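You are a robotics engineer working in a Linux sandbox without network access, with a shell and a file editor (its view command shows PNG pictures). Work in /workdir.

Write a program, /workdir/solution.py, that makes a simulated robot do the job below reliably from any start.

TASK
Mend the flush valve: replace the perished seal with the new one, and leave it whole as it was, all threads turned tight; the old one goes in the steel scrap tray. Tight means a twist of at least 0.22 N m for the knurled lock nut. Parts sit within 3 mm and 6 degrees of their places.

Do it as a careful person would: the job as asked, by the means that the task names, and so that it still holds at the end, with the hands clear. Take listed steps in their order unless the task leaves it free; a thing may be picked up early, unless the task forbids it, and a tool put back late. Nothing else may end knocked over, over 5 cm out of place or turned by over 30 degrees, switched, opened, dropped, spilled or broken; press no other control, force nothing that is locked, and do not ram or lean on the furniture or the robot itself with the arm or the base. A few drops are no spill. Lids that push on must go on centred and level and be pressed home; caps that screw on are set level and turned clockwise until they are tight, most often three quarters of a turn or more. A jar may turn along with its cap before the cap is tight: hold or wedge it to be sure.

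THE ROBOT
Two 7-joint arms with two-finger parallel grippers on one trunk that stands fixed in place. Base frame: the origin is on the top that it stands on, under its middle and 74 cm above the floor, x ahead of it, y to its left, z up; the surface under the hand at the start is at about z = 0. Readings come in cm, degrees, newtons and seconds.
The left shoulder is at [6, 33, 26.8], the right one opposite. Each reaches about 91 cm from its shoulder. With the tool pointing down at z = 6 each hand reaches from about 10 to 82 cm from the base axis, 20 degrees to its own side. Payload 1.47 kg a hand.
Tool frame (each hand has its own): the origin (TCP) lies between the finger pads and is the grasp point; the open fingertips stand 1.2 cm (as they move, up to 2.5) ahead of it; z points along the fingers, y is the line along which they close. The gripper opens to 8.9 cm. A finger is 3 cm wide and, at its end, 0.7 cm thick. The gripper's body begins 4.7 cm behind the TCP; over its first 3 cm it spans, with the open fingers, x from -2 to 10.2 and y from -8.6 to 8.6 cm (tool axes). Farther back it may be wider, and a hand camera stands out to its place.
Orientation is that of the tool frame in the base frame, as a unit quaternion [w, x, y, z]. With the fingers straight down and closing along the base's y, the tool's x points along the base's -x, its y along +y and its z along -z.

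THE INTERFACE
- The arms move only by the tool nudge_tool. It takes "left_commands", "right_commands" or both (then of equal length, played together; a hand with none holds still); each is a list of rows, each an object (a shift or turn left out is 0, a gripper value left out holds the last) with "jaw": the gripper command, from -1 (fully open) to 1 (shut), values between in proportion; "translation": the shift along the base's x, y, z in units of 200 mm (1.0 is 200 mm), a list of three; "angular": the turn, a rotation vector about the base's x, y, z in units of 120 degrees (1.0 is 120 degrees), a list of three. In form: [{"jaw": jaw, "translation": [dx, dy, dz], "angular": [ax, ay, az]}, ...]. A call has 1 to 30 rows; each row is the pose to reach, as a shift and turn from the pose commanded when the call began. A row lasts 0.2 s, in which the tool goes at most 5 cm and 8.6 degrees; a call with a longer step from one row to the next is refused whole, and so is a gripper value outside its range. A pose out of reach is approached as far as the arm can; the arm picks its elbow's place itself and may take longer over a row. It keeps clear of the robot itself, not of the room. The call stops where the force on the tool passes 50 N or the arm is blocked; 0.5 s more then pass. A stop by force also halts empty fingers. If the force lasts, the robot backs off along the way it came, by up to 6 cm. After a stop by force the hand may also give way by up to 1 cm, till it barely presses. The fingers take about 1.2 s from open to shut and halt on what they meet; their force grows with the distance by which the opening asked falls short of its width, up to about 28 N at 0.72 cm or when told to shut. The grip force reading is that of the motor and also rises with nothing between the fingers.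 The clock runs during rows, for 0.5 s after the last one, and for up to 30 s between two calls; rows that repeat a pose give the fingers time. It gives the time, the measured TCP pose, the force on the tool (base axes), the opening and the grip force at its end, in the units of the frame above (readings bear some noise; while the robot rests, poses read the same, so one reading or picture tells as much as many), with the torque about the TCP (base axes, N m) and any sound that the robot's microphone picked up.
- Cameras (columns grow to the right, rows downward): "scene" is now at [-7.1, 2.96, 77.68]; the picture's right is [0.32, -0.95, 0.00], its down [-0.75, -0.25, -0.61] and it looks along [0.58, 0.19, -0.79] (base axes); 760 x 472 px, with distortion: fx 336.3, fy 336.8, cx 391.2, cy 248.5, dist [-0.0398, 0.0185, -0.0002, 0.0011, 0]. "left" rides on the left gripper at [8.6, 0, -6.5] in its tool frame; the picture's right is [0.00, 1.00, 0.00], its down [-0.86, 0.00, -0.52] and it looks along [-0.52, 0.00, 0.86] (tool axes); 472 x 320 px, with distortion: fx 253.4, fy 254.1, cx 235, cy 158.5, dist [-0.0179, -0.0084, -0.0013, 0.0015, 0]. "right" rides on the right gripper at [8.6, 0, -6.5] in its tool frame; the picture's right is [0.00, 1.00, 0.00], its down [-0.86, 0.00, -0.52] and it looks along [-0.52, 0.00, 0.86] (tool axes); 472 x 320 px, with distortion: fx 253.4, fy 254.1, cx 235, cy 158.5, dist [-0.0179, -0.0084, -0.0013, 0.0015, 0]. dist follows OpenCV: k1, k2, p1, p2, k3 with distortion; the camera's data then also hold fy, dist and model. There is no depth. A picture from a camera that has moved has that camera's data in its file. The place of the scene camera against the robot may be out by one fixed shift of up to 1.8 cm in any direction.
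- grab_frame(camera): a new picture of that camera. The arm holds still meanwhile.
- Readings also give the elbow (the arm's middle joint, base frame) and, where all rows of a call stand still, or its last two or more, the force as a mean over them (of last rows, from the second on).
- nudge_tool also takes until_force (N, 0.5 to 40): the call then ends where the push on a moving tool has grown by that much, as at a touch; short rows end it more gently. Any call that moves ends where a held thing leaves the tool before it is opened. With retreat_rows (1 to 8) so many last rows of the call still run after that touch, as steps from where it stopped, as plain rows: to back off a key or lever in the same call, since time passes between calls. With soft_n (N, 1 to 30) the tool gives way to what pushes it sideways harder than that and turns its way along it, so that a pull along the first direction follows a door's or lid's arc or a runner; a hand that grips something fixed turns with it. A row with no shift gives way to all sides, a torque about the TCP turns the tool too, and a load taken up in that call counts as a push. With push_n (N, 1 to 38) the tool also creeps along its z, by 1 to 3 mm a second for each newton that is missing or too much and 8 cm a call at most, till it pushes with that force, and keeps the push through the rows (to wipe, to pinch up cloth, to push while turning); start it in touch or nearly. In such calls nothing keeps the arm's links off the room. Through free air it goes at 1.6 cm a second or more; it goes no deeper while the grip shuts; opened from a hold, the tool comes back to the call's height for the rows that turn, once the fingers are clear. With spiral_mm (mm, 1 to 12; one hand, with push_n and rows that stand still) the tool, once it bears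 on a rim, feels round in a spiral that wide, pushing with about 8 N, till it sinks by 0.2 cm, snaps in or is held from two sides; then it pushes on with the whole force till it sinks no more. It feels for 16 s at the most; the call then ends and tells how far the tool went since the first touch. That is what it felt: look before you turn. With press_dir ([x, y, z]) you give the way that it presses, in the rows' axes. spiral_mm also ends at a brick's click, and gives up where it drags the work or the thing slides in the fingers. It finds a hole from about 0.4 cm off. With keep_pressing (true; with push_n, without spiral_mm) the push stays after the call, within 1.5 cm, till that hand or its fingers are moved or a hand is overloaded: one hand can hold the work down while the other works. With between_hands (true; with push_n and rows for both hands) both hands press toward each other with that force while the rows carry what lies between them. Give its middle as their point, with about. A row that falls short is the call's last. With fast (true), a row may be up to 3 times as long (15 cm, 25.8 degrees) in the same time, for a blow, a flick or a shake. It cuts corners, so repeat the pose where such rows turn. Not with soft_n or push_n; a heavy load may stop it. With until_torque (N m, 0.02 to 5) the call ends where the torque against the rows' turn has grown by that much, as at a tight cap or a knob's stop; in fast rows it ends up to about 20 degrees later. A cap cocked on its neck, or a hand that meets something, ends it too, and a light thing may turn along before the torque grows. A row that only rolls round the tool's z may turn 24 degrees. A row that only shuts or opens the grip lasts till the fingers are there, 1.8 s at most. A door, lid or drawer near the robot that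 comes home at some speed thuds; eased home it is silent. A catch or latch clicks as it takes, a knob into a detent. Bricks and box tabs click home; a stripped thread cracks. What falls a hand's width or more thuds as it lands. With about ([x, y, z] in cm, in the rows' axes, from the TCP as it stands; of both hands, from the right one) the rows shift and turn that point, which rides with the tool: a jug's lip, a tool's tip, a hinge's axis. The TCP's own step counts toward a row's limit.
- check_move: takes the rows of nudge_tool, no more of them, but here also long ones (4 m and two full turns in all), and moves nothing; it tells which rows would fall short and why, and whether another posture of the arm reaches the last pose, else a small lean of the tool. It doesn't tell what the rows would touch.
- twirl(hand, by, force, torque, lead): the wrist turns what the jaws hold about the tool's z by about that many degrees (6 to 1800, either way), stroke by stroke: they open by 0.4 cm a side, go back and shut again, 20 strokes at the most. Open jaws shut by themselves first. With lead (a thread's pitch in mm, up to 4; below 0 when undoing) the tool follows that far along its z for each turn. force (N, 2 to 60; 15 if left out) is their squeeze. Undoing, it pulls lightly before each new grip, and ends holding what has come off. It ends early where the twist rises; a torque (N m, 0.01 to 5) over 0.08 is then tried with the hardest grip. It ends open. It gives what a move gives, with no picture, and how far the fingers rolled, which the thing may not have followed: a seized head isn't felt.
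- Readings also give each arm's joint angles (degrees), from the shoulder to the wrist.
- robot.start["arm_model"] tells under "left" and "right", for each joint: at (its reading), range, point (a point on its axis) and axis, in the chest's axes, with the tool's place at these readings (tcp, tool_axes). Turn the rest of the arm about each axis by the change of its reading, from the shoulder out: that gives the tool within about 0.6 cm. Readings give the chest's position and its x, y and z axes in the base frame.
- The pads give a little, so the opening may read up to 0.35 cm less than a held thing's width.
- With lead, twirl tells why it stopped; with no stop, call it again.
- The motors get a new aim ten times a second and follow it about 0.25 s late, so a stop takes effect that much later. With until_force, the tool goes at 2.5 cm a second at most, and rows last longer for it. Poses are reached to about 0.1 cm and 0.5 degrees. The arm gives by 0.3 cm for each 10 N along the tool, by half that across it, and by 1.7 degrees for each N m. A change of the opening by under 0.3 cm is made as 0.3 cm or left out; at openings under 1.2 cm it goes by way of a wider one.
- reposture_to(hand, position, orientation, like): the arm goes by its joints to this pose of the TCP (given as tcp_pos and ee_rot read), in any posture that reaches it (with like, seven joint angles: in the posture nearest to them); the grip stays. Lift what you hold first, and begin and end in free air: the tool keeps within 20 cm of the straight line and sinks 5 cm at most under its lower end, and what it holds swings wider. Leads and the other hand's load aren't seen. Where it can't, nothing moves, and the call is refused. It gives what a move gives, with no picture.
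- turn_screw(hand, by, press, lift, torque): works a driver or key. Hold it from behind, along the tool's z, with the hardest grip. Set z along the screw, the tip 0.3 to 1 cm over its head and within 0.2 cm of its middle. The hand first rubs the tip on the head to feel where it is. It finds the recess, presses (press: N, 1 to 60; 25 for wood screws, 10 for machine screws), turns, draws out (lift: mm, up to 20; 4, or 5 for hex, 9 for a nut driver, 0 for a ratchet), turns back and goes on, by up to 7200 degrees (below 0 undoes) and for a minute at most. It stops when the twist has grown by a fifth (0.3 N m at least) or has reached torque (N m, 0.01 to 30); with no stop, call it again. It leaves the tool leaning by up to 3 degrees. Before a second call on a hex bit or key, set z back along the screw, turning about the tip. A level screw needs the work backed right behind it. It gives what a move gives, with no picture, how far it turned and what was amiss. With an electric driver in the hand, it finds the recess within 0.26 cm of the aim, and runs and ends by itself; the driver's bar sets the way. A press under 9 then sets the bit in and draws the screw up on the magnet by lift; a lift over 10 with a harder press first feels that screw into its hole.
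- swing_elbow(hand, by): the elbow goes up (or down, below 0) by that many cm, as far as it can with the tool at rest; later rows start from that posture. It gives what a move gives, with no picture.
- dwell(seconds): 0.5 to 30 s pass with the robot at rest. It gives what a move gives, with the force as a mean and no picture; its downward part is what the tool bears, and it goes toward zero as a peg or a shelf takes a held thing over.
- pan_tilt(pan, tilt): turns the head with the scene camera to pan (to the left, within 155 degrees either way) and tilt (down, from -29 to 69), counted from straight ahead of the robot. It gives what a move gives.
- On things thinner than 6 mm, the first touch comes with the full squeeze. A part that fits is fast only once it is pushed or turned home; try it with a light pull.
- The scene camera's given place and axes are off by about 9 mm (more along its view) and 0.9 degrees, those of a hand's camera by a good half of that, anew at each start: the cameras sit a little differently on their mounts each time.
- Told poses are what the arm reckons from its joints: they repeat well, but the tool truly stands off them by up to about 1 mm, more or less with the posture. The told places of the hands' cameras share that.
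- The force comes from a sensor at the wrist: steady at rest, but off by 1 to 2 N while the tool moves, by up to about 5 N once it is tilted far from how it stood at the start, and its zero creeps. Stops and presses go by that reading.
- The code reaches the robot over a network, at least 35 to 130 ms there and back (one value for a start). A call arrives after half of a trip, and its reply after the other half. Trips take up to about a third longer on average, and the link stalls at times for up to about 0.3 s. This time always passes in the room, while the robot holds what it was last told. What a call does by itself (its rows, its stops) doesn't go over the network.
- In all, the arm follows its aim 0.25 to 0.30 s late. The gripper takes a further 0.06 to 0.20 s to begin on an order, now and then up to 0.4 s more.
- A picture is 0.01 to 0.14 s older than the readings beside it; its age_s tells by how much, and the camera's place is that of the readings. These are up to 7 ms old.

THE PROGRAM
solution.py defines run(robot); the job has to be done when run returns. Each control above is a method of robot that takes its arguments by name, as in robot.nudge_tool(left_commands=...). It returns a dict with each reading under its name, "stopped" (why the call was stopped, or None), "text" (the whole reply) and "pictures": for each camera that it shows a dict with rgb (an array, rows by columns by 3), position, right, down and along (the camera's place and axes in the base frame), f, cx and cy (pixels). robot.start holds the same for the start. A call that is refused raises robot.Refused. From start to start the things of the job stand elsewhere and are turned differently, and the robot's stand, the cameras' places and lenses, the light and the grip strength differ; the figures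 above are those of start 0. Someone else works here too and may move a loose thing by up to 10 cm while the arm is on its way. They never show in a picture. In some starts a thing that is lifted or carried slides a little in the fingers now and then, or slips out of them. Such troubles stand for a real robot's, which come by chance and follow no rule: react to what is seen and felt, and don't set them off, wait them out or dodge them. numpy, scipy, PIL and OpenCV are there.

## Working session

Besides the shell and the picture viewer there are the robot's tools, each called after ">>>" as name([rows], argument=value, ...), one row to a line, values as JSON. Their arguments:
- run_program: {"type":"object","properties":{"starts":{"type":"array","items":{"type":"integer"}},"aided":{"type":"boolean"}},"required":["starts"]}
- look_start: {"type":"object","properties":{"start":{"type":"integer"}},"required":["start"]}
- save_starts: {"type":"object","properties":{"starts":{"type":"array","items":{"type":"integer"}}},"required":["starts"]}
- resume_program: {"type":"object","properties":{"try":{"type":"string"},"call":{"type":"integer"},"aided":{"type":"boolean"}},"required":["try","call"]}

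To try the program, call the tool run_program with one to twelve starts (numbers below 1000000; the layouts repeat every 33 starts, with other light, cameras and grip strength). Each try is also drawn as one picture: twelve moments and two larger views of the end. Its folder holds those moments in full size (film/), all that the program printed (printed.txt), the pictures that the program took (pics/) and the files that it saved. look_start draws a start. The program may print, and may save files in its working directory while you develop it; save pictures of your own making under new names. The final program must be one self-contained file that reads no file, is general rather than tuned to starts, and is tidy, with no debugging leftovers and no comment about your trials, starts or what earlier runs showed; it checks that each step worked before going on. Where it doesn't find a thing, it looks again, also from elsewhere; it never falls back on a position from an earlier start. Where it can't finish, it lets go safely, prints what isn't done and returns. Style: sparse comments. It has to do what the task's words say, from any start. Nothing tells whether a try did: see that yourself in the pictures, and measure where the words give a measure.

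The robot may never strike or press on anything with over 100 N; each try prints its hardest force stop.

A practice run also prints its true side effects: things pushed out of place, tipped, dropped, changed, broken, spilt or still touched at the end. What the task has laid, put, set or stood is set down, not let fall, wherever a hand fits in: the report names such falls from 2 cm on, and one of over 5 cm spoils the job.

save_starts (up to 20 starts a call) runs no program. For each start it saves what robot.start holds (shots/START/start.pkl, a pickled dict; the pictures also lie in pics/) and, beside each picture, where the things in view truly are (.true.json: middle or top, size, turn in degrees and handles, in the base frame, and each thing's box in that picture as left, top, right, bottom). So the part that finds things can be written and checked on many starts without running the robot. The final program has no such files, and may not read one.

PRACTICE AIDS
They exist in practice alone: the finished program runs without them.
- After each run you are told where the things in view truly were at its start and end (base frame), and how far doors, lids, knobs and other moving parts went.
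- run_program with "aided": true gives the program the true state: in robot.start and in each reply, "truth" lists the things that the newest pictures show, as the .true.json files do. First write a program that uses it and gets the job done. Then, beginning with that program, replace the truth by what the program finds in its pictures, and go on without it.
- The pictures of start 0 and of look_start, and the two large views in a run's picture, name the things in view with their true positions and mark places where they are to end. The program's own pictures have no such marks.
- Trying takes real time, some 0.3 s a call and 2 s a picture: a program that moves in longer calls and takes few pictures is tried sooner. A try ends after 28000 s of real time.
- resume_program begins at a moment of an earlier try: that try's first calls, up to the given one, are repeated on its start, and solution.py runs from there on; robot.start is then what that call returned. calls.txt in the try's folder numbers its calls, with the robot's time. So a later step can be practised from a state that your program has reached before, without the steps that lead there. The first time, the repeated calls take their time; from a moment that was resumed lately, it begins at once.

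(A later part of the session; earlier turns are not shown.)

```bash
cd /workdir; cat src/d_room.py src/e_rig.py
```

```text
class Thing:
    def __init__(self, name, shape, place=None):
        self.name, self.shape, self.place = name, shape, place

    @property
    def top(self):
        return max(c[2] for c in self.shape)

    @property
    def bottom(self):
        return min(c[1] for c in self.shape)

    @property
    def radius(self):
        return max(c[0] for c in self.shape)

    def gap(self, spheres):
        out = norm(spheres[..., :2] - self.place)
        gaps = [np.hypot(np.maximum(out - r, 0), np.maximum(spheres[..., 2] - z1, 0)) for r, _, z1, _ in self.shape]
        return np.min(gaps, 0) - spheres[..., 3]


class Part(Thing):
    """A piece of the valve, gripped with the TCP hold above its underside and the hand at one of the pitches."""

    def __init__(self, name, seated, width, hold, pitches):
        super().__init__(name, standing(seated))
        self.seated, self.seat = seated, min(c[1] for c in seated)
        self.width, self.hold, self.pitches, self.pitch = width, hold, pitches, pitches[0]
        self.spread = width + (1.3 if self.top < 1 else 2.0)
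        self.azimuth = self.azimuth_at_valve = None

    @property
    def behind(self):
        return 1.25 * np.cos(np.radians(self.pitch))

    def in_tool(self, points):
        return (points - [-self.behind, 0, self.hold]) @ hand_axes(0.0, self.pitch)

    def spheres(self):
        rows = [(z, r) for r, z0, z1, _ in standing(self.seated) for z in np.arange(min(z0 + r / 2, z1), z1 + 0.01, 2.5)]
        heights, radii = np.array(rows).T
        return np.column_stack([self.in_tool(heights[:, None] * UP), radii + 0.2])

    def hulls(self):
        return [self.in_tool(np.vstack([ring(r + 0.25, z0 - 0.2, 12), ring(r + 0.25, z1 + 0.2, 12)]))
                for r, z0, z1, _ in standing(self.seated)]


def disc(radius):
    line = np.arange(-int(radius), int(radius) + 1)
    return np.hypot(*np.meshgrid(line, line)) <= radius


class Room:
    """The table's outline, and a height map of all on it that the hand cameras haven't seen to be bare top."""

    CELL, LAYERS = 1.5, 19

    def __init__(self):
        self.cells = np.stack(np.meshgrid(np.arange(-81, 120, self.CELL), np.arange(-120, 120, self.CELL),
                                          indexing="ij"), -1)
        self.wood = np.zeros(self.cells.shape[:2], bool)
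        self.looked = np.zeros_like(self.wood)
        self.known = np.zeros_like(self.wood)
        self.empty = np.zeros(self.wood.shape + (self.LAYERS,), bool)
        self.centre, self.sides, self.half = np.zeros(2), np.eye(2), np.array([30.0, 45.0])
        self.back, self.height, self.distance, self.bare = np.zeros(2), None, None, None

    def floor_points(self, mask):
        return np.column_stack([self.cells[mask], np.zeros(mask.sum())])

    def outline(self, views):
        everywhere, covered = np.ones_like(self.wood), np.zeros_like(self.wood)
        for view in views:
            index, seen = view.pixels(self.floor_points(everywhere))
            self.wood |= (view.classes["wood"][index] & seen).reshape(self.wood.shape)
            covered |= seen.reshape(self.wood.shape)
        labels, count = ndimage.label(ndimage.binary_dilation(ndimage.binary_opening(self.wood, disc(2)), disc(3)))
        near = np.bincount(labels[norm(self.cells) < 45], minlength=count + 1)[1:]
        if not near.any():
            raise Failed("the table top can't be seen")
        top = self.wood & (labels == near.argmax() + 1)
        centre, size, angle = cv2.minAreaRect(self.cells[top].astype(np.float32))
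        self.centre, self.half, self.sides = np.array(centre), np.array(size) / 2, turn(angle * UP)[:2, :2]
        # A wall may stand close behind the long side where the bulky things are kept.
        across = self.sides[:, self.half.argmin()]
        clutter = self.cells[covered & ~self.wood & (self.beyond(self.cells) < -3)]
        self.back = across * np.sign(((clutter - self.centre) @ across).sum())

    def beyond(self, points):
        return (np.abs((points[..., :2] - self.centre) @ self.sides) - self.half).max(-1)

    def carve(self, view, valve):
        todo = (self.beyond(self.cells) < 4) & ~self.empty.all(-1)
        points = self.floor_points(todo)[:, None] + np.arange(self.LAYERS)[:, None] * self.CELL * UP
        index, seen = view.pixels(points)
        rays = view.eye() - points
        seen &= rays[..., 2] > 0.5 * norm(rays)
        wood = cv2.morphologyEx(view.classes["wood"].astype(np.uint8), cv2.MORPH_OPEN, np.ones((5, 5), np.uint8))
        self.empty[todo] |= seen & (wood[index] > 0)
        seen, rays = seen[:, 0], rays[:, 0]
        if valve.place is not None:
            seen &= cast(valve.shape, view.eye() - at(valve.place, 0), -rays, -1.5)[1] < 0
        self.looked[todo] |= seen & (rays[:, 2] > 0.7 * norm(rays))

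    def explain(self, place, radius):
        self.known |= norm(self.cells - place[:2]) < radius

    def unclear(self):
        return (self.beyond(self.cells) < -2) & ~self.empty[..., 0] & ~self.known

    def settle(self):
        unclear = self.unclear()
        cores = ndimage.binary_opening(unclear & self.looked, disc(1.5)) | ndimage.binary_opening(unclear, disc(4))
        solid = unclear & ndimage.binary_dilation(cores, disc(2))
        solid |= ndimage.binary_closing(solid, disc(2)) & ~self.known
        layers = np.where(self.empty.all(-1), 0, self.LAYERS - np.argmin(self.empty[..., ::-1], -1))
        self.height = layers * (solid | (self.beyond(self.cells) > 12))
        self.distance = self.CELL * (ndimage.distance_transform_edt(
            np.arange(self.LAYERS + 8) >= self.height[..., None]).astype(np.float32) - 0.5)
        self.bare = self.CELL * ndimage.distance_transform_edt(self.empty[..., 0] & ~solid)

    def gap(self, spheres):
        index = (spheres[..., :3] - at(self.cells[0, 0], self.CELL / 2)) / self.CELL
        above = self.CELL * np.maximum(index[..., 2] - self.distance.shape[2] + 1, 0)
        things = ndimage.map_coordinates(self.distance, np.moveaxis(index, -1, 0), order=1, mode="nearest") + above
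        wall = self.half.min() + 11 - (spheres[..., :2] - self.centre) @ self.back
        return np.minimum(things, wall) - spheres[..., 3]


def sphere_gap(a, b):
    """Least gap from any sphere of a (..., m, 4) to any of b (..., n, 4)."""
    square = (a[..., :3] ** 2).sum(-1)[..., None] + (b[..., :3] ** 2).sum(-1)[..., None, :] \
        - 2 * a[..., :3] @ np.swapaxes(b[..., :3], -1, -2)
    return (np.sqrt(np.maximum(square, 0)) - a[..., 3, None] - b[..., None, :, 3]).min((-1, -2))


def heading(azimuth):
    a = np.radians(azimuth)
    return np.stack([np.cos(a), np.sin(a), 0 * a], -1)


class Way:
    """A checked run of hand poses at one azimuth, with the postures that the arm will take."""

    def __init__(self, azimuth, postures, cost):
        self.azimuth, self.postures, self.cost = azimuth, postures, cost


class Rig:
    """Readings, pictures, straight moves and planned travel of both arms."""

    def __init__(self, robot):
        self.robot, self.state = robot, dict(robot.start)
        self.arms = {hand: Kinematics(robot.start, hand) for hand in HANDS}
        self.palettes = {camera: Palette() for camera in HANDS + ("scene",)}
        self.mounts = {camera: np.zeros(6) for camera in self.palettes}
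        self.room, self.things = Room(), []
        self.hand, self.load = "left", None
        self.aims = {hand: (self.position(hand), self.axes(hand)) for hand in HANDS}
        self.random = np.random.default_rng(0)

    def call(self, control, **arguments):
        reply = getattr(self.robot, control)(**arguments)
        self.state.update(reply)
        return reply

    def read(self, name, hand=None):
        return np.array(self.state[f"{hand or self.hand}_{name}"], float)

    def position(self, hand=None):
        return self.read("tcp_pos", hand)

    def axes(self, hand=None):
        return from_quat(self.read("ee_rot", hand))

    def posture(self, hand=None):
        return self.read("joint angles", hand)

    def opening(self, hand=None):
        return float(self.read("opening", hand))

    def push(self):
        return self.read("force")[2]

    def give(self, force):
        return self.arms[self.hand].give(self.posture()) @ force

    @property
    def aim(self):
        return self.aims[self.hand][0]

    def note_aim(self, position, axes, stopped):
        """Rows count from the commanded pose, which is the one asked for unless the arm didn't get there."""
        yielded = self.give(self.read("force")) * (not stopped)
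        if stopped or norm(self.position() - position) > 0.3 + 1.3 * norm(yielded) \
                or norm(turn_between(axes, self.axes())) > 3.5:
            position, axes = self.position() - yielded * (norm(self.read("force")) > 5), self.axes()
        self.aims[self.hand] = position, axes

    def body(self, hand):
        return self.arms[hand].spheres(self.posture(hand), self.opening(hand))

    def other(self):
        return HANDS[1 - HANDS.index(self.hand)]

    def view(self, camera, picture):
        spheres = [MAST[:-2]] + [self.body(hand)[:len(LINKS) if hand == camera else None] for hand in HANDS]
        hulls = []
        if camera != "scene":
            hulls = finger_hulls(self.opening(camera))
            if self.load and camera == self.hand:
                hulls += self.load.hulls()
            hulls = [self.position(camera) + hull @ self.axes(camera).T for hull in hulls]
        return View(picture, self.palettes[camera], self.mounts[camera], np.vstack(spheres), hulls)

    def look(self, camera=None):
        camera = camera or self.hand
        return self.view(camera, self.call("grab_frame", camera=camera)["pictures"][camera])

    def rows(self, rows, **options):
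        """Plays (shift, turn, opening or None) rows; tells whether the call was stopped."""
        commands = []
        for shift, rotation, width in rows:
            commands.append({"translation": (np.ones(3) * shift / 20).tolist(),
                             "angular": (np.ones(3) * rotation / 120).tolist()})
            if width is not None:
                commands[-1]["jaw"] = float(np.clip(1 - 2 * width / 8.9, -1, 1))
        stopped = bool(self.call("nudge_tool", **{self.hand + "_commands": commands}, **options)["stopped"])
        self.note_aim(self.aim + rows[-1][0], turn(np.ones(3) * rows[-1][1]) @ self.aims[self.hand][1], stopped)
        return stopped

    def grip(self, width):
        self.rows([(0, 0, width)])

    def move(self, position, axes=None, width=None, step=4.0, **options):
        shift = position - self.aim
        rotation = np.zeros(3) if axes is None else turn_between(self.aims[self.hand][1], axes)
        count = int(np.clip(np.ceil(max(norm(shift) / step, norm(rotation) / 8.0)), 1, 30))
        return self.rows([(shift * k / count, rotation * k / count, width) for k in range(1, count + 1)], **options)

    def go_to_height(self, z, **options):
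        return self.move(at(self.aim, z), **options)

    def clearance(self, q, opening, skip=(), alone=False):
        """For each posture the least room to spare, and how far the arm stands out over the table's edge."""
        arm = self.arms[self.hand]
        spheres = arm.spheres(q, opening)
        moving, outer = spheres[..., 5:, :], spheres[..., 17:, :]
        lowest = (moving[..., :-4, 2] - moving[..., :-4, 3]).min(-1)
        if self.load:
            p, r = arm.pose(q)
            held = self.load.spheres()
            centres = p[..., None, :] + held[:, :3] @ np.swapaxes(r, -1, -2)
            held = np.concatenate([centres, np.broadcast_to(held[:, 3:], centres.shape[:-1] + (1,))], -1)
            moving, outer = np.concatenate([moving, held], -2), np.concatenate([outer, held], -2)
        overhang = (self.room.beyond(moving) + moving[..., 3]).max(-1)
        gaps = [8 * lowest, 28 - overhang, self.room.gap(moving[..., 3:, :]).min(-1) - 1.0,
                np.minimum(q - arm.low, arm.high - q).min(-1) - 4,
                sphere_gap(moving, MAST) - 1.2, sphere_gap(outer, spheres[..., :9, :]) - 0.8,
                sphere_gap(moving, self.body(self.other())[:5 if alone else None]) - 3.0]
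        gaps += [thing.gap(moving).min(-1) - 0.8 for thing in self.things if thing not in skip]
        return np.min(gaps, 0), overhang

    def reach(self, points, axes):
        """Postures for the poses, with the elbow upright and swung to either side: (pose numbers, postures)."""
        arm = self.arms[self.hand]
        wrist = points - 24.7 * axes[..., 2] - arm.shoulder
        seeds = np.tile([0.0, -10, 0, 110, 0, 80, 0], (len(points), 1))
        seeds[:, 0] = arm.side * np.degrees(np.arctan2(wrist[:, 1], wrist[:, 0]))
        seeds[:, 6] = turn_between(np.swapaxes(axes, 1, 2), np.swapaxes(arm.pose(seeds)[1], 1, 2))[:, 2] * arm.side
        upright = arm.solve(seeds, points, axes, 14, swivel=0.0)[0]
        swung = np.vstack([upright + [-s, 0, s, 0, 0, 0, 0] for s in (0, -35, 35)])
        q, good = arm.solve(swung, np.tile(points, (3, 1)), np.tile(axes, (3, 1, 1)), 12)
        q[:, 6] = wrap(q[:, 6])
        return np.flatnonzero(good) % len(points), q[good]

    def ways(self, keys, azimuths, opening, skip=(), alone=False):
        """Ways through keys of (point, distance behind it, distance aside, pitch), cheapest first."""
        arm, azimuths = self.arms[self.hand], np.asarray(azimuths, float)
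        keys = np.array([[*point, *rest] for point, *rest in keys])
        steps = [keys[0]]
        for a, b in zip(keys, keys[1:]):
            count = int(np.ceil(max(norm(b[:5] - a[:5]) / 4.5, abs(b[5] - a[5]) / 12, 1)))
            steps += list(np.linspace(a, b, count + 1)[1:])

        def poses(step):
            return step[:3] - step[3] * heading(azimuths) + step[4] * heading(azimuths + 90), hand_axes(azimuths, step[5])

        index, q = self.reach(*poses(steps[0])) if len(azimuths) else ([], None)
        if not len(index):
            return []
        azimuths, postures, good = azimuths[index], [q], np.ones(len(q), bool)
        for step in steps[1:]:
            q, reached = arm.solve(q, *poses(step), 6)
            good &= reached & (np.abs(q - postures[-1]).max(1) < 35) & (q[:, 3] > 25)
            postures.append(q)
        postures = np.stack(postures, 1)
        gap, overhang = self.clearance(postures, opening, skip, alone)
        gap = gap.min(1)
        cost = 6 * (4 - np.minimum(gap, 4)) + 30 * (gap < 0) + 0.25 * np.maximum(overhang.max(1) - 8, 0) \
            + np.abs(postures[:, 0] - self.posture()).max(1) / 50 + np.abs(postures[:, 0, 2]) / 20
        return [Way(azimuths[i], postures[i], cost[i]) for i in np.argsort(cost) if good[i] and gap[i] > -0.7]

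    def roll_room(self, q, sign, opening, skip, alone=False):
        """How far the hand can roll about the vertical from each of the postures q."""
        arm, postures, good = self.arms[self.hand], [q], [np.ones(len(q), bool)]
        p, r = arm.pose(q)
        while good[-1].any():
            angle = sign * 10.0 * len(postures)
            q, reached = arm.solve(q, p, turn(angle * UP) @ r, 3)
            postures.append(q)
            # The arm may leave more of the roll to its last joint than this solution does.
            wrist = 0.4 * q[:, 6] + 0.6 * (postures[0][:, 6] - angle * arm.side)
            swing = np.abs(q - postures[0])[:, :6].max(1)
            good.append(good[-1] & reached & (wrist * sign * arm.side > -170) & (swing < 45))
        postures, good = np.array(postures), np.array(good)
        gap = np.full(good.shape, -np.inf)
        gap[good] = self.clearance(postures[good], opening, skip, alone)[0]
        return 10.0 * (np.argmax(gap < np.minimum(0, gap[0] - 0.05), 0) - 1)

    def waypoints(self, ends):
        """Postures above the two ends, and others strewn between those."""
        arm, raised, levels = self.arms[self.hand], ends, []
        points, axes = arm.pose(ends)
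        for z in (14, 20, 27, 35, 42, 50):
            lifted, good = arm.solve(raised, np.maximum(points, [-1e3, -1e3, z]), axes, 15)
            raised = np.where(good[:, None], lifted, raised)
            levels.append(raised)
        pairs = np.array(levels)[self.random.integers(0, len(levels), 500)]
        strewn = pairs[:, 0] + self.random.uniform(0, 1, (500, 1)) * (pairs[:, 1] - pairs[:, 0])
        strewn += self.random.normal(0, [16, 16, 16, 16, 12, 12, 35], strewn.shape)
        return np.vstack([np.unique(np.vstack(levels).round(), axis=0), strewn])

    def route(self, goal):
        """The quickest chain of straight joint moves that keeps clear, or None."""
        arm, opening = self.arms[self.hand], self.opening()
        ends = np.array([self.posture(), goal])
        needed = min(self.clearance(ends, opening)[0].min() - 0.15, 1.5)

        def passable(a, b):
            line = np.linspace(a, b, int(np.abs(b - a).max() / 3) + 2)
            p, r = arm.pose(line)
            if p[:, 2].min() < min(p[0, 2], p[-1, 2]) - 3 or r[:, 2, 2].max() > -0.5:
                return False
            return self.clearance(line, opening)[0].min() >= needed

        if passable(*ends):
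            return [goal]
        nodes = self.waypoints(ends)
        usable = (self.clearance(nodes, opening)[0] > needed + 0.1) & (arm.pose(nodes)[1][:, 2, 2] < -0.6)
        nodes = np.vstack([ends, nodes[usable][:90]])
        apart = np.abs(nodes[:, None] - nodes)
        cost = 40 + apart.max(-1) + 0.1 * apart.sum(-1)
        cost[0, 1] = cost[1, 0] = 0
        checked = set()
        for attempt in range(1200):
            before = csgraph.dijkstra(cost, indices=1, return_predecessors=True)[1]
            if before[0] < 0:
                return None
            path = [0]
            while path[-1] != 1:
                path.append(before[path[-1]])
            for i, k in sorted(set(zip(path, path[1:])) - checked):
                if not passable(nodes[i], nodes[k]):
                    cost[i, k] = cost[k, i] = 0
                    break
                checked.add((i, k))
            else:
                return list(nodes[path[1:]])
        return None

    def travel(self, goal):
        """Goes to a posture by the joints; tells whether it got there."""
        arm, route = self.arms[self.hand], self.route(goal)
        if route is None:
            return False
        while route:
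            start = self.posture()
            p = arm.pose(np.linspace(start, route[0], 9))[0]
            if norm(p - np.linspace(p[0], p[-1], 9)).max() > 17:
                route.insert(0, (start + route[0]) / 2)
                continue
            q = route.pop(0)
            if np.abs(q - start).max() < 0.5:
                continue
            p, r = arm.pose(q)
            try:
                reply = self.call("reposture_to", hand=self.hand, position=p.tolist(), orientation=to_quat(r),
                                  like=q.tolist())
            except self.robot.Refused:
                return False
            self.note_aim(p, r, bool(reply["stopped"]))
            self.check_load()
            if reply["stopped"] or norm(self.position() - p) > 1.0:
                return False
        return True

    def enter(self, ways):
        for way in ways[:6]:
            if self.travel(way.postures[0]):
                return way
        return None

    def check_load(self):
        if self.load and self.opening() < self.load.width - 0.7:
            raise Lost(f"the {self.load.name} slipped out of the fingers")
```

```bash
cd /workdir; cat src/f_survey.py
```

```text
AROUND = np.arange(0.0, 360.0, 15.0)
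LIKELY, SURE = 0.8, 0.88


class Survey(Rig):
    """Finds the valve, the new seal and the tray, and maps what stands around them."""

    def __init__(self, robot):
        super().__init__(robot)
        self.valve = Thing("valve", BASE + HOUSING + NUT)
        self.spare = Part("new seal", NEW_SEAL, 4.68, 1.67, (50.0,))
        self.spare.shape = standing(NEW_SEAL, 2.0)
        self.tray = Thing("scrap tray", [(np.hypot(*TRAY[:2]), 0.0, TRAY[2], None)])
        self.tray_yaw = 0.0
        self.score = {self.valve: 0.0, self.spare: 0.0, self.tray: 0.0}
        self.seen_close = set()

    def footings(self):
        return np.vstack([MAST[:4]] + [self.body(hand)[:2] for hand in HANDS])

    def places_for(self, thing, step):
        sure = self.score[thing] > 0.94
        places = grid_around(thing.place, 12, step) if sure else grid_around(self.room.centre, norm(self.room.half), step)
        taken = [(foot[:2], foot[3]) for foot in self.footings()]
        taken += [(t.place, t.radius) for t, score in self.score.items() if t is not thing and score > 0.94]
        free = self.room.beyond(places) < -2
        for place, radius in taken:
            free &= norm(places - place) > radius
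        return places[free]

    def spot(self, view, close):
        """Notes the things that a picture shows; a hand camera places them better than the scene camera."""
        for thing, best in self.score.items():
            if best > 0.94 and (thing in self.seen_close or not close):
                continue
            yaw = self.tray_yaw
            if thing is self.tray:
                score, place, yaw = view.find_tray(self.places_for(thing, 1.0), self.room)
            else:
                places = self.places_for(thing, 0.5)
                scores = view.find(thing.shape, places)
                score, place = scores.max(), places[scores.argmax()]
            if score < 0.5:
                continue
            same = best > 0 and norm(place - thing.place) < 8
            if same and score > LIKELY and close != (thing in self.seen_close):
                better = close
            else:
                better = score > best
            if better:
                thing.place, self.tray_yaw = place, yaw
                self.seen_close -= {thing}
                self.seen_close |= {thing} if close and score > LIKELY else set()
            if better or same:
                self.score[thing] = max(score, best)

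    def chart(self):
        self.room.known[:] = False
        for foot in self.footings():
            self.room.explain(foot, foot[3] + 1.5)
        for thing, score in self.score.items():
            if score > LIKELY:
                self.room.explain(thing.place, thing.radius + (1.0 if thing in self.seen_close else 3.0))
        self.room.settle()

    def raise_hands(self):
        for self.hand in HANDS:
            if self.aim[2] < 35:
                self.go_to_height(36.0)

    def high_postures(self, pitch, azimuths):
        shoulder = self.arms[self.hand].shoulder
        places = np.vstack([shoulder[:2] + ring(r, 0, n)[:, :2] for r, n in ((24, 12), (38, 16), (52, 20))])
        places = places[self.room.beyond(places) < -3]
        points = np.repeat(np.column_stack([places, np.full(len(places), 38.0)]), len(azimuths), 0)
        q = self.reach(points, hand_axes(np.tile(azimuths, len(places)), pitch))[1]
        return q[(np.abs(q[:, 2]) < 3) & (np.abs(q[:, 0]) < 150)]

    def lookouts(self, postures, points, weights):
        """(worth, posture) for this hand: how much of the wanted table its camera would see from there."""
        arm = self.arms[self.hand]
        gap, overhang = self.clearance(postures, self.opening())
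        limit = max(self.clearance(self.posture(), self.opening())[1], 16)
        bodies, found = np.vstack([MAST, self.body(self.other())]), []
        for q in postures[(gap > 1.5) & (overhang <= limit)]:
            p, r = arm.pose(q)
            eye = p + r @ [8.6, 0, -6.5]
            rays = (points - eye) / norm(points - eye)[:, None]
            across, down, along = (rays @ r @ [[0, -0.86, -0.52], [1, 0, 0], [0, -0.52, 0.86]]).T
            seen = (np.abs(across) < 0.85 * along) & (down > -0.58 * along) & (down < 0.2 * along) & (rays[:, 2] < -0.74)
            spheres = np.vstack([bodies, arm.spheres(q, 8.9)[:len(LINKS)]])
            ahead = rays[seen] @ (spheres[:, :3] - eye).T
            hidden = (ahead > 0) & (((spheres[:, :3] - eye) ** 2).sum(1) - ahead ** 2 < (spheres[:, 3] + 0.5) ** 2)
            seconds = 3 + np.abs(q - self.posture()).max() / 50
            area = weights[seen][~hidden.any(1)].sum()
            found.append((area / seconds, area, self.hand, q))
        return found

    def wanted(self):
        """Table cells worth a look, and the worth of each in square centimetres."""
        room = self.room
        unseen = room.unclear() & ~room.looked
        weight = float(min(self.score.values()) < SURE) * ~room.wood
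        for thing, score in self.score.items():
            if score > 0:
                distance = norm(room.cells - thing.place)
                weight += (distance < (24 if thing is self.tray else 33)) * (score > LIKELY)
                weight += 3.0 * (distance < 7) * (thing not in self.seen_close)
        unseen[1::2], unseen[:, 1::2] = False, False
        unseen &= weight > 0
        return room.floor_points(unseen), weight[unseen] * (2 * room.CELL) ** 2

    def survey(self):
        views = [(camera, self.view(camera, picture)) for camera, picture in self.robot.start["pictures"].items()]
        self.raise_hands()
        pan = self.state["head pan, tilt"][0]
        for pan in np.array([110, 0, -110]) * (1 if pan > 0 else -1):
            self.call("pan_tilt", pan=float(pan), tilt=58.0 if pan else 48.0)
            views.append(("scene", self.look("scene")))
        self.room.outline([view for camera, view in views if camera == "scene"])
        for camera, view in views:
            self.spot(view, camera != "scene")
        for camera, view in views:
            if camera != "scene":
                self.room.carve(view, self.valve)
        postures = {}
        for self.hand in HANDS:
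            postures[self.hand] = self.high_postures(102.0, AROUND[::4])
        for attempt in range(16):
            self.chart()
            missing = [thing.name for thing, score in self.score.items() if score < LIKELY]
            points, weights = self.wanted()
            options = []
            for self.hand in HANDS:
                options += [o for o in self.lookouts(postures[self.hand], points, weights) if o[1] > 70]
            if not options and missing:
                self.room.looked[:] = False
                continue
            for _, _, self.hand, q in sorted(options, key=lambda o: -o[0])[:8]:
                postures[self.hand] = postures[self.hand][np.abs(postures[self.hand] - q).max(1) > 1]
                if self.travel(q):
                    view = self.look()
                    self.spot(view, True)
                    self.room.carve(view, self.valve)
                    break
            else:
                break
        missing = [thing.name for thing, score in self.score.items() if score < LIKELY]
        if missing:
            raise Failed("not found: " + ", ".join(missing))
        self.chart()
```

```bash
cd /workdir; cat src/g_job.py
```

```text
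ROD_TOP = 16.1
LEAD = 0.15 / 360
ROLL_SPREAD = 4.7
TIGHT, TWIST_AIM = 0.22, 0.34
PROBES = np.array([(0, 0), (1, 0), (-1, 0), (0, 1), (0, -1), (2, 0), (-2, 0), (1.3, 1.3), (-1.3, 1.3), (-1.3, -1.3),
                   (1.3, -1.3), (3, 0), (-3, 0)]) * 0.12


class Job(Survey):
    def __init__(self, robot):
        super().__init__(robot)
        self.nut = Part("lock nut", NUT, 3.3, 2.7, (90.0,))
        self.housing = Part("housing", HOUSING, 5.77, 11.0, (90.0, 76.0, 64.0))
        self.tube = Part("overflow tube", TUBE, 2.39, 8.5, (90.0, 76.0, 64.0))
        self.old = Part("perished seal", OLD_SEAL, 4.68, 1.67, (50.0,))
        self.board = Thing("seal board", [(7.8, 0.0, 0.9, None), (2.0, 0.9, 2.8, None)])
        self.stack = [self.old, self.tube, self.housing, self.nut]
        self.reserved = None
        self.rest, self.unwound = np.zeros(3), 0.0

    def restack(self):
        shown = self.stack[self.stack.index(self.housing):] if self.housing in self.stack else self.stack
        self.valve.shape = BASE + [c for part in shown for c in part.seated]

    def looks(self, thing):
        """Groups of (height, behind, aside, pitch) to look down at a thing from; a load mustn't hide it."""
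        if self.load in (self.housing, self.tube):
            return [[(ROD_TOP + 2.2 + self.load.hold, 0.0, aside, 90.0) for aside in (-10.0, 10.0)]]
        z = thing.top + 5.5
        return [[(z, 0.0, 0.0, 90.0)], [(z + 2, 3.0, 0.0, 72.0)], [(z + 10, 0.0, 0.0, 90.0)]]

    def part_ways(self, part, thing, bottom, azimuths=AROUND, alone=False):
        """Ways to look down at a thing, tilt the hand, go down to the part's place and lift it clear."""
        skip, ways = [thing, self.board] if thing is self.spare else [thing], []
        for group in self.looks(thing):
            for look, *stance in group:
                keys = [(at(thing.place, look), *stance)]
                keys += [(at(thing.place, z), part.behind, 0.0, part.pitch)
                         for z in (look, bottom + part.hold, ROD_TOP + 1.8 + part.hold)]
                ways += self.ways(keys, azimuths, part.spread, skip, alone)
            if ways:
                break
        return sorted(ways, key=lambda way: way.cost)

    def tray_ways(self, alone=False):
        keys = [(at(self.tray.place, 17.0), 7.0, 0.0, 60.0)]
        keys += [(at(self.tray.place, z), self.old.behind, 0.0, self.old.pitch) for z in (9.0, 1.4 + self.old.hold)]
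        ways = self.ways(keys, AROUND, self.old.spread, [self.tray], alone)
        for way in ways:
            way.cost += 5 * abs(np.cos(np.radians(way.azimuth - self.tray_yaw)))
        return sorted(ways, key=lambda way: way.cost)

    def rolling_ways(self, alone=False):
        """Ways down to the nut, those first that leave the hand most room to roll there."""
        keys = [(at(self.valve.place, z), 0.0, 0.0, 90.0) for z in (ROD_TOP + 5.5, self.nut.seat + self.nut.hold)]
        ways = self.ways(keys, AROUND[::2], ROLL_SPREAD, [self.valve], alone)
        if not ways:
            return []
        postures = np.array([way.postures[-1] for way in ways])
        rooms = sum(self.roll_room(postures, sign, ROLL_SPREAD, [self.valve], alone) for sign in (-1, 1))
        for way, room in zip(ways, rooms):
            way.cost = 0.3 * way.cost + 8000 / (room + 1)
        return sorted((way for way, room in zip(ways, rooms) if room >= 40), key=lambda way: way.cost)

    def choose_pitch(self, part, alone=False):
        """Settles on the pitch that suits the part at the valve; gives the ways there."""
        options = []
        for part.pitch in part.pitches:
            ways = self.part_ways(part, self.valve, part.seat, alone=alone)
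            options.append((ways[0].cost + 0.6 * (90 - part.pitch) if ways else np.inf, part.pitch, ways))
        _, part.pitch, ways = min(options, key=lambda option: option[0])
        return ways

    def outlook(self, alone):
        """This hand's best ways to the old seal, the new one, the tray, the housing and the nut."""
        ways = [self.choose_pitch(self.old, alone), self.part_ways(self.spare, self.spare, self.spare.bottom, alone=alone),
                self.tray_ways(alone), self.choose_pitch(self.housing, alone)]
        rolling = all(ways) and self.rolling_ways(alone)
        return [w[0] for w in ways] + rolling[:8] if rolling else None

    def choose_arm(self):
        self.board.place = self.spare.place
        self.things = [self.valve, self.spare, self.board, self.tray]
        plans = []
        for self.hand in HANDS:
            ways = self.outlook(True)
            if ways:
                plans.append((sum(way.cost for way in ways[:5]), self.hand, ways))
        for _, worker, ways in sorted(plans, key=lambda plan: plan[0]):
            arm = self.arms[worker]
            self.reserved = arm.spheres(np.vstack([way.postures for way in ways[:4]]), 6.0).reshape(-1, 4)
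            between = [np.linspace(ways[0].postures[0], way.postures[0], 6) for way in ways[1:3]]
            swept = arm.spheres(np.vstack([way.postures[::3] for way in ways] + between), 6.0)[:, 5:].reshape(-1, 4)
            self.hand = HANDS[1 - HANDS.index(worker)]
            self.park(swept)
            self.hand = worker
            if self.outlook(False):
                return
        raise Failed("neither arm has a clear way to the valve, the new seal and the tray")

    def park(self, swept):
        postures = np.vstack([self.posture(), self.high_postures(90.0, AROUND[::4])])
        gap, overhang = self.clearance(postures, self.opening())
        spheres = self.arms[self.hand].spheres(postures, self.opening())[:, 9:]
        distance = np.array([sphere_gap(s, swept) for s in spheres])
        cost = np.abs(postures - postures[0]).max(1) / 40 - np.minimum(distance, 30) + 0.3 * np.maximum(overhang, 0)
        for i in np.argsort(cost):
            if i == 0 or (gap[i] > 2 and overhang[i] <= max(overhang[0], 16) and self.travel(postures[i])):
                return

    def face(self, place):
        x, y, z = at(place, 0) - self.robot.start["pictures"]["scene"]["position"]
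        tilt = np.degrees(np.arctan2(-z, np.hypot(x, y)))
        self.call("pan_tilt", pan=float(np.clip(np.degrees(np.arctan2(y, x)), -150, 150)), tilt=float(min(tilt, 68)))

    def locate(self, thing, view=None):
        """Looks for the thing around its last known place and measures where it stands."""
        view = view or self.look()
        places = grid_around(thing.place, 13, 0.4)
        for other in self.things:
            if other is not thing and other is not self.board and other is not self.tray:
                places = places[norm(places - other.place) > other.radius]
        scores = view.find(thing.shape, places)
        if scores.max() < 0.7:
            return False
        thing.place = view.snap(thing.shape, at(places[scores.argmax()], 0), 0.8)[0][:2]
        return True

    def search(self, thing):
        """Looks for a thing from higher up and from several sides."""
        height = max(self.position()[2], 32.0)
        for first in (0, 120, 240):
            if self.enter(self.ways([(at(thing.place, height), 0.0, 10.0 * bool(self.load), 90.0)], first + AROUND[:6], self.opening())):
                if self.locate(thing):
                    return
        raise Failed(f"the {thing.name} can't be found")

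    def stand_over(self, thing, plan):
        """Takes the first pose of a planned way and follows the thing till it is seen under the hand."""
        for attempt in range(6):
            aim, way = thing.place, self.enter(plan())
            if way is None:
                raise Failed(f"no clear way to the {thing.name}")
            if not self.locate(thing):
                self.search(thing)
            elif norm(thing.place - aim) < 1.5:
                return way.azimuth
        raise Failed(f"the {thing.name} doesn't stay in one place")

    def stand_over_part(self, part, thing, bottom):
        def plan():
            first = part.azimuth or 0.0
            ways = self.part_ways(part, thing, bottom, first + AROUND)
            keep_turn = part.azimuth is not None and part in (self.housing, self.tube)
            return sorted(ways, key=lambda way: way.cost + 40 * (keep_turn and way.azimuth != first))

        return self.stand_over(thing, plan)

    def lower(self, z, step=1.0):
        """Goes down to height z; tells whether it met something on the way."""
        last = np.inf
        for attempt in range(6):
            stopped = self.go_to_height(z, step=step, until_force=3.0)
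            self.check_load()
            if not stopped:
                return False
            if self.aim[2] < z + 0.75 or self.aim[2] > last - 0.15:
                break
            last = self.aim[2]
        return True

    def bear(self, push=0.0):
        """The shift after which the hand pushes straight down with this force."""
        return self.give(self.read("force") - self.rest - push * UP)

    def roll(self, angle, rate=24.0, start=0.0, lead=0.0, before=(), **options):
        count = max(1, int(np.ceil(abs(angle) / rate)))
        rows = [(start + lead * turned * UP, turned * UP, None) for turned in np.linspace(0, angle, count + 1)[1:]]
        return self.rows(list(before) + rows, **options)

    def stroke(self, angle, rate, push, **options):
        """Turns the nut along its thread under a push that keeps the loose valve from turning with it."""
        azimuth, down, sign = azimuth_of(self.axes()), self.bear(push), np.sign(angle)
        stopped = self.roll(angle, rate, down, LEAD, [(down / 2, 0, None), (down, 0, None)], **options)
        self.unwound += sign * ((sign * (azimuth_of(self.axes()) - azimuth) + 5) % 360 - 5)
        return stopped

    def free_roll(self, sign):
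        return self.roll_room(self.posture()[None], sign, ROLL_SPREAD, [self.valve])[0]

    def measure_valve(self):
        """Views from all round the valve show how the hand's camera sits, and then where the valve stands."""
        mount = self.mounts[self.hand]
        for attempt in range(3):
            mount[:] = 0
            high = [(at(self.valve.place, 29.0), 0.0, 0.0, 90.0)]
            if not self.enter(self.ways(high, [way.azimuth for way in self.rolling_ways()[:4]], self.opening())):
                raise Failed("no clear way to the valve")
            if not self.locate(self.valve):
                self.search(self.valve)
            self.stand_over(self.valve, self.rolling_ways)
            views, places = [], []
            for leg in range(3):
                self.roll(self.free_roll(1) if leg == 0 else -self.free_roll(-1) / (3 - leg))
                views.append(self.look())
                self.room.carve(views[-1], self.valve)
                if self.locate(self.valve, views[-1]):
                    places.append(self.valve.place)
            if len(places) == 3 and np.ptp(places, axis=0).max() < 3.0:
                self.valve.place, misfit = calibrate(views, self.valve.shape, np.mean(places, 0))
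                if misfit < 0.6 and np.abs(mount).max() < 2.0:
                    return self.chart()
        raise Failed("the valve can't be measured")

    def follow_valve(self):
        """Measures the valve again; a small change is mostly the picture's own error."""
        known = self.valve.place
        found = self.locate(self.valve)
        if norm(self.valve.place - known) < 0.2:
            self.valve.place = 0.65 * known + 0.35 * self.valve.place
        return found

    def nut_height(self):
        return self.nut.seat + self.nut.hold + np.clip(LEAD * self.unwound, 0, 0.93)

    def shut_on(self, part):
        self.grip(0)
        return abs(self.opening() - part.width) < 0.3

    def regrip(self, sign):
        """Opens, rolls back as far as there is room, and shuts on the nut again."""
        ease = self.bear()
        self.roll(-sign * self.free_roll(-sign), start=ease, before=[(ease, 0, None), (ease, 0, ROLL_SPREAD)])
        if self.free_roll(sign) >= 40 and self.follow_valve() and norm(self.valve.place - self.aim[:2]) < 0.9:
            self.move(at(self.valve.place, self.nut_height()), hand_axes(azimuth_of(self.axes())))
            self.rest = self.read("force")
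            if self.shut_on(self.nut):
                return
        self.grip(self.nut.spread)
        self.go_to_height(ROD_TOP + 5.5)
        self.reach_nut(sign)

    def on_thread(self):
        """Pulls the nut a little: while it is on the thread, the valve's weight hangs on it."""
        self.rows([(self.bear(), 0, None)])
        z = self.aim[2]
        for pull in (0.15, 0.3, 0.5, 1.0):
            self.go_to_height(z + pull)
            if self.push() - self.rest[2] < -1.5:
                self.go_to_height(z, step=0.3)
                return True
        return False

    def reach_nut(self, sign):
        for attempt in range(4):
            known = self.valve.place
            self.stand_over(self.valve, self.rolling_ways)
            if norm(self.valve.place - known) < 0.2:
                self.valve.place = known
            self.move(at(self.valve.place, ROD_TOP + 3.5), width=ROLL_SPREAD + 0.5)
            if not self.lower(self.nut_height()):
                self.roll(-sign * self.free_roll(-sign), before=[(0, 0, ROLL_SPREAD)])
                self.rest = self.read("force")
                if self.shut_on(self.nut):
                    return
            self.grip(self.nut.spread + 1)
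            self.go_to_height(ROD_TOP + 5.5)
        raise Failed("the lock nut can't be gripped")

    def unscrew(self):
        self.reach_nut(1)
        for count in range(70):
            if self.unwound < 45:
                self.stroke(min(self.free_roll(1), 50.0), 6.0, 18.0)
            self.stroke(self.free_roll(1), 24.0, 10.0)
            if self.unwound > 360 * 4 and not self.on_thread():
                return self.lift(self.nut)
            if self.unwound > 360 * 14:
                break
            self.regrip(1)
        raise Failed("the lock nut doesn't come off")

    def lift(self, part):
        if part in self.stack:
            self.stack.remove(part)
            self.restack()
        else:
            self.things.remove(part)
        self.load = part
        self.go_to_height(ROD_TOP + 1.8 + part.hold, step=2.5)
        self.check_load()

    def take(self, part):
        for attempt in range(4):
            thing, bottom = (self.valve, part.seat) if part in self.stack else (part, part.bottom)
            if len(part.pitches) > 1:
                self.choose_pitch(part)
            part.azimuth = azimuth = self.stand_over_part(part, thing, bottom)
            look = self.position()[2]
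            place = thing.place - part.behind * heading(azimuth)[:2]
            self.move(at(place, look - 1.5), hand_axes(azimuth, part.pitch), part.spread)
            if abs(self.opening() - part.spread) > 0.4:
                self.grip(part.spread)
            self.move(at(place, look - 2.0))
            if not self.lower(bottom + part.hold):
                if self.shut_on(part):
                    return self.lift(part)
                self.grip(part.spread)
            self.go_to_height(look)
        raise Failed(f"the {part.name} can't be gripped")

    def let_go(self, height):
        """Eases the push off, opens and rises to the height."""
        part, self.load = self.load, None
        ease = np.clip(self.bear(0.5)[2], 0, 0.6) * UP
        self.rows([(ease, 0, None), (ease, 0, part.width + 1.3)] + [(ease, 0, None)] * 3)
        if self.opening() < part.width + 0.6:
            self.grip(part.width + 1.6)
        self.go_to_height(height)

    def free_spots(self, part):
        room = self.room
        good = room.bare > part.radius + 3.0
        places, cost = room.cells[good], 1.5 * np.maximum(10 - room.bare[good], 0)
        cost += np.maximum(norm(places - self.valve.place), 17)
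        for thing in self.things:
            spare = norm(places - thing.place) - thing.radius - part.radius
            cost += np.where(spare < 4.5, 1e3, 2 * np.maximum(9 - spare, 0))
        tried = []
        for place in places[np.argsort(cost)][:(cost < 1e3).sum()]:
            spot = Thing("free spot", standing(part.seated), place)
            if all(norm(place - p) > 4 for p in tried) and spot.gap(self.reserved).min() > 3.5:
                tried.append(place)
                yield spot

    def set_aside(self, part):
        options = []
        for count, spot in zip(range(60), self.free_spots(part)):
            keys = [(at(spot.place, z + part.hold), part.behind, 0.0, part.pitch) for z in (ROD_TOP + 1.8, 0.0)]
            ways = self.ways(keys, AROUND[::2], part.spread)
            options += [(way.cost + 0.4 * count, way, spot) for way in ways[:1]]
            if len(options) >= 8:
                break
        for _, way, spot in sorted(options, key=lambda option: option[0]):
            if not self.travel(way.postures[0]):
                continue
            carry = self.aim
            self.go_to_height(part.hold + 2.5)
            self.check_load()
            self.rest = self.read("force")
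            self.lower(part.hold - 0.5, 0.4)
            if self.position()[2] < part.hold + 1.5:
                part.place = (self.position() + part.behind * heading(way.azimuth))[:2]
                part.azimuth_at_valve, part.azimuth = part.azimuth, way.azimuth
                self.things.append(part)
                return self.let_go(part.top + 5.5)
            self.move(carry)
        raise Failed(f"no free spot for the {part.name}")

    def discard(self, part):
        for attempt in range(5):
            aim, way = self.tray.place, self.enter(self.tray_ways())
            if way is None:
                raise Failed("no clear way to the scrap tray")
            score, place, yaw = self.look().find_tray(grid_around(aim, 13, 0.6), self.room)
            if score < 0.75:
                raise Failed("the scrap tray can't be found")
            self.tray.place, self.tray_yaw = place, yaw
            if norm(place - aim) > 2.5:
                continue
            above = at(place, 7.0) - part.behind * heading(way.azimuth)
            self.move(above, hand_axes(way.azimuth, part.pitch))
            self.check_load()
            self.rest = self.read("force")
            self.lower(part.hold + 1.2, 0.5)
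            if self.position()[2] < part.hold + 2.1:
                return self.let_go(14.0)
            self.move(at(above, 12.0))
        raise Failed("the perished seal can't be laid in the tray")

    def thread_on(self, part, azimuth, bottom, slack):
        """Lowers the held part over the rod till it rests; where it catches, it feels round for the way in."""
        axes, forward = hand_axes(azimuth, part.pitch), heading(azimuth)
        centre = at(self.valve.place, 0) - part.behind * forward
        height, goal = ROD_TOP + 0.8 + part.hold, bottom + part.hold
        self.move(at(centre, height + 0.5), axes)
        self.rest = self.read("force")
        for along, across in PROBES:
            self.move(at(centre + along * forward + across * np.cross(UP, forward), height), axes)
            if not self.lower(max(height - 1.6, goal - 0.5), 0.3) and height - 1.6 > goal - 0.5:
                if height - 1.6 <= goal + 3.6 or not self.lower(goal + 3.6):
                    self.lower(goal - 0.5, 0.35)
            if self.position()[2] < goal + slack:
                return True
            height = self.position()[2] + 0.4
        self.go_to_height(ROD_TOP + 1.8 + part.hold)
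        return False

    def refit(self, part):
        part.azimuth = part.azimuth_at_valve
        for attempt in range(3):
            known = self.valve.place
            azimuth = self.stand_over_part(part, self.valve, part.seat)
            if attempt == 0 and norm(self.valve.place - known) < 0.3:
                self.valve.place = known
            if self.thread_on(part, azimuth, part.seat, 1.2):
                self.let_go(ROD_TOP + 5.5)
                self.stack.append(part)
                self.restack()
                self.move(at(self.valve.place, ROD_TOP + 5.5), hand_axes(azimuth))
                if not self.locate(self.valve):
                    raise Failed(f"the {part.name} isn't seen in its place")
                return
        raise Failed(f"the {part.name} doesn't go over the rod")

    def tighten(self):
        """Twists in small steps under a firm push; gives the best twist."""
        zero, best, height = self.read("moment")[2], 0.0, self.position()[2]
        down = self.bear(18.0)
        self.rows([(down / 2, 0, None), (down, 0, None)])
        for step in range(int(min(self.free_roll(-1), 56) / 4)):
            self.roll(-4.0, 2.0, 0.6 * self.bear(18.0))
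            best = max(best, self.read("moment")[2] - zero)
            if best >= TWIST_AIM or (step > 4 and best < 0.08) or self.position()[2] < height - 0.7:
                break
        return best

    def screw_on(self, part):
        known = self.valve.place
        azimuth = self.stand_over(self.valve, self.rolling_ways)
        if norm(self.valve.place - known) < 0.3:
            self.valve.place = known
        if not self.thread_on(part, azimuth, part.seat + 0.9, 0.45):
            raise Failed("the lock nut doesn't go onto the rod")
        self.load = None
        self.stack.append(part)
        self.restack()
        self.unwound, best = 0.93 / LEAD, 0.0
        for count in range(70):
            angle = self.free_roll(-1)
            rate = 24.0 if self.unwound - angle > 400 else 12.0
            stopped = self.stroke(-min(angle, 27 * rate), rate, 10.0, until_torque=0.16)
            if stopped:
                self.regrip(-1)
                best = max(best, self.tighten())
            if best >= TWIST_AIM or self.unwound < -360 * 4:
                break
            self.regrip(-1)
        ease = self.bear()
        self.rows([(ease, 0, None), (ease, 0, part.spread)])
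        self.go_to_height(ROD_TOP + 5.5)
        if best < TIGHT:
            raise Failed("the lock nut isn't tight")
        self.locate(self.valve)

    def shift(self, part, put):
        if self.load is not part:
            self.take(part)
        put(part)

    def mend(self):
        self.survey()
        self.choose_arm()
        self.face(self.valve.place)
        self.measure_valve()
        self.unscrew()
        for part in (self.nut, self.housing, self.tube):
            self.shift(part, self.set_aside)
        self.shift(self.old, self.discard)
        for part in (self.spare, self.tube, self.housing):
            self.shift(part, self.refit)
        self.shift(self.nut, self.screw_on)
        self.go_to_height(30.0)


def run(robot):
    job = Job(robot)
    try:
        job.mend()
        print("The seal is replaced and the lock nut is tight.")
    except Failed as problem:
        print("Not finished:", problem)
```

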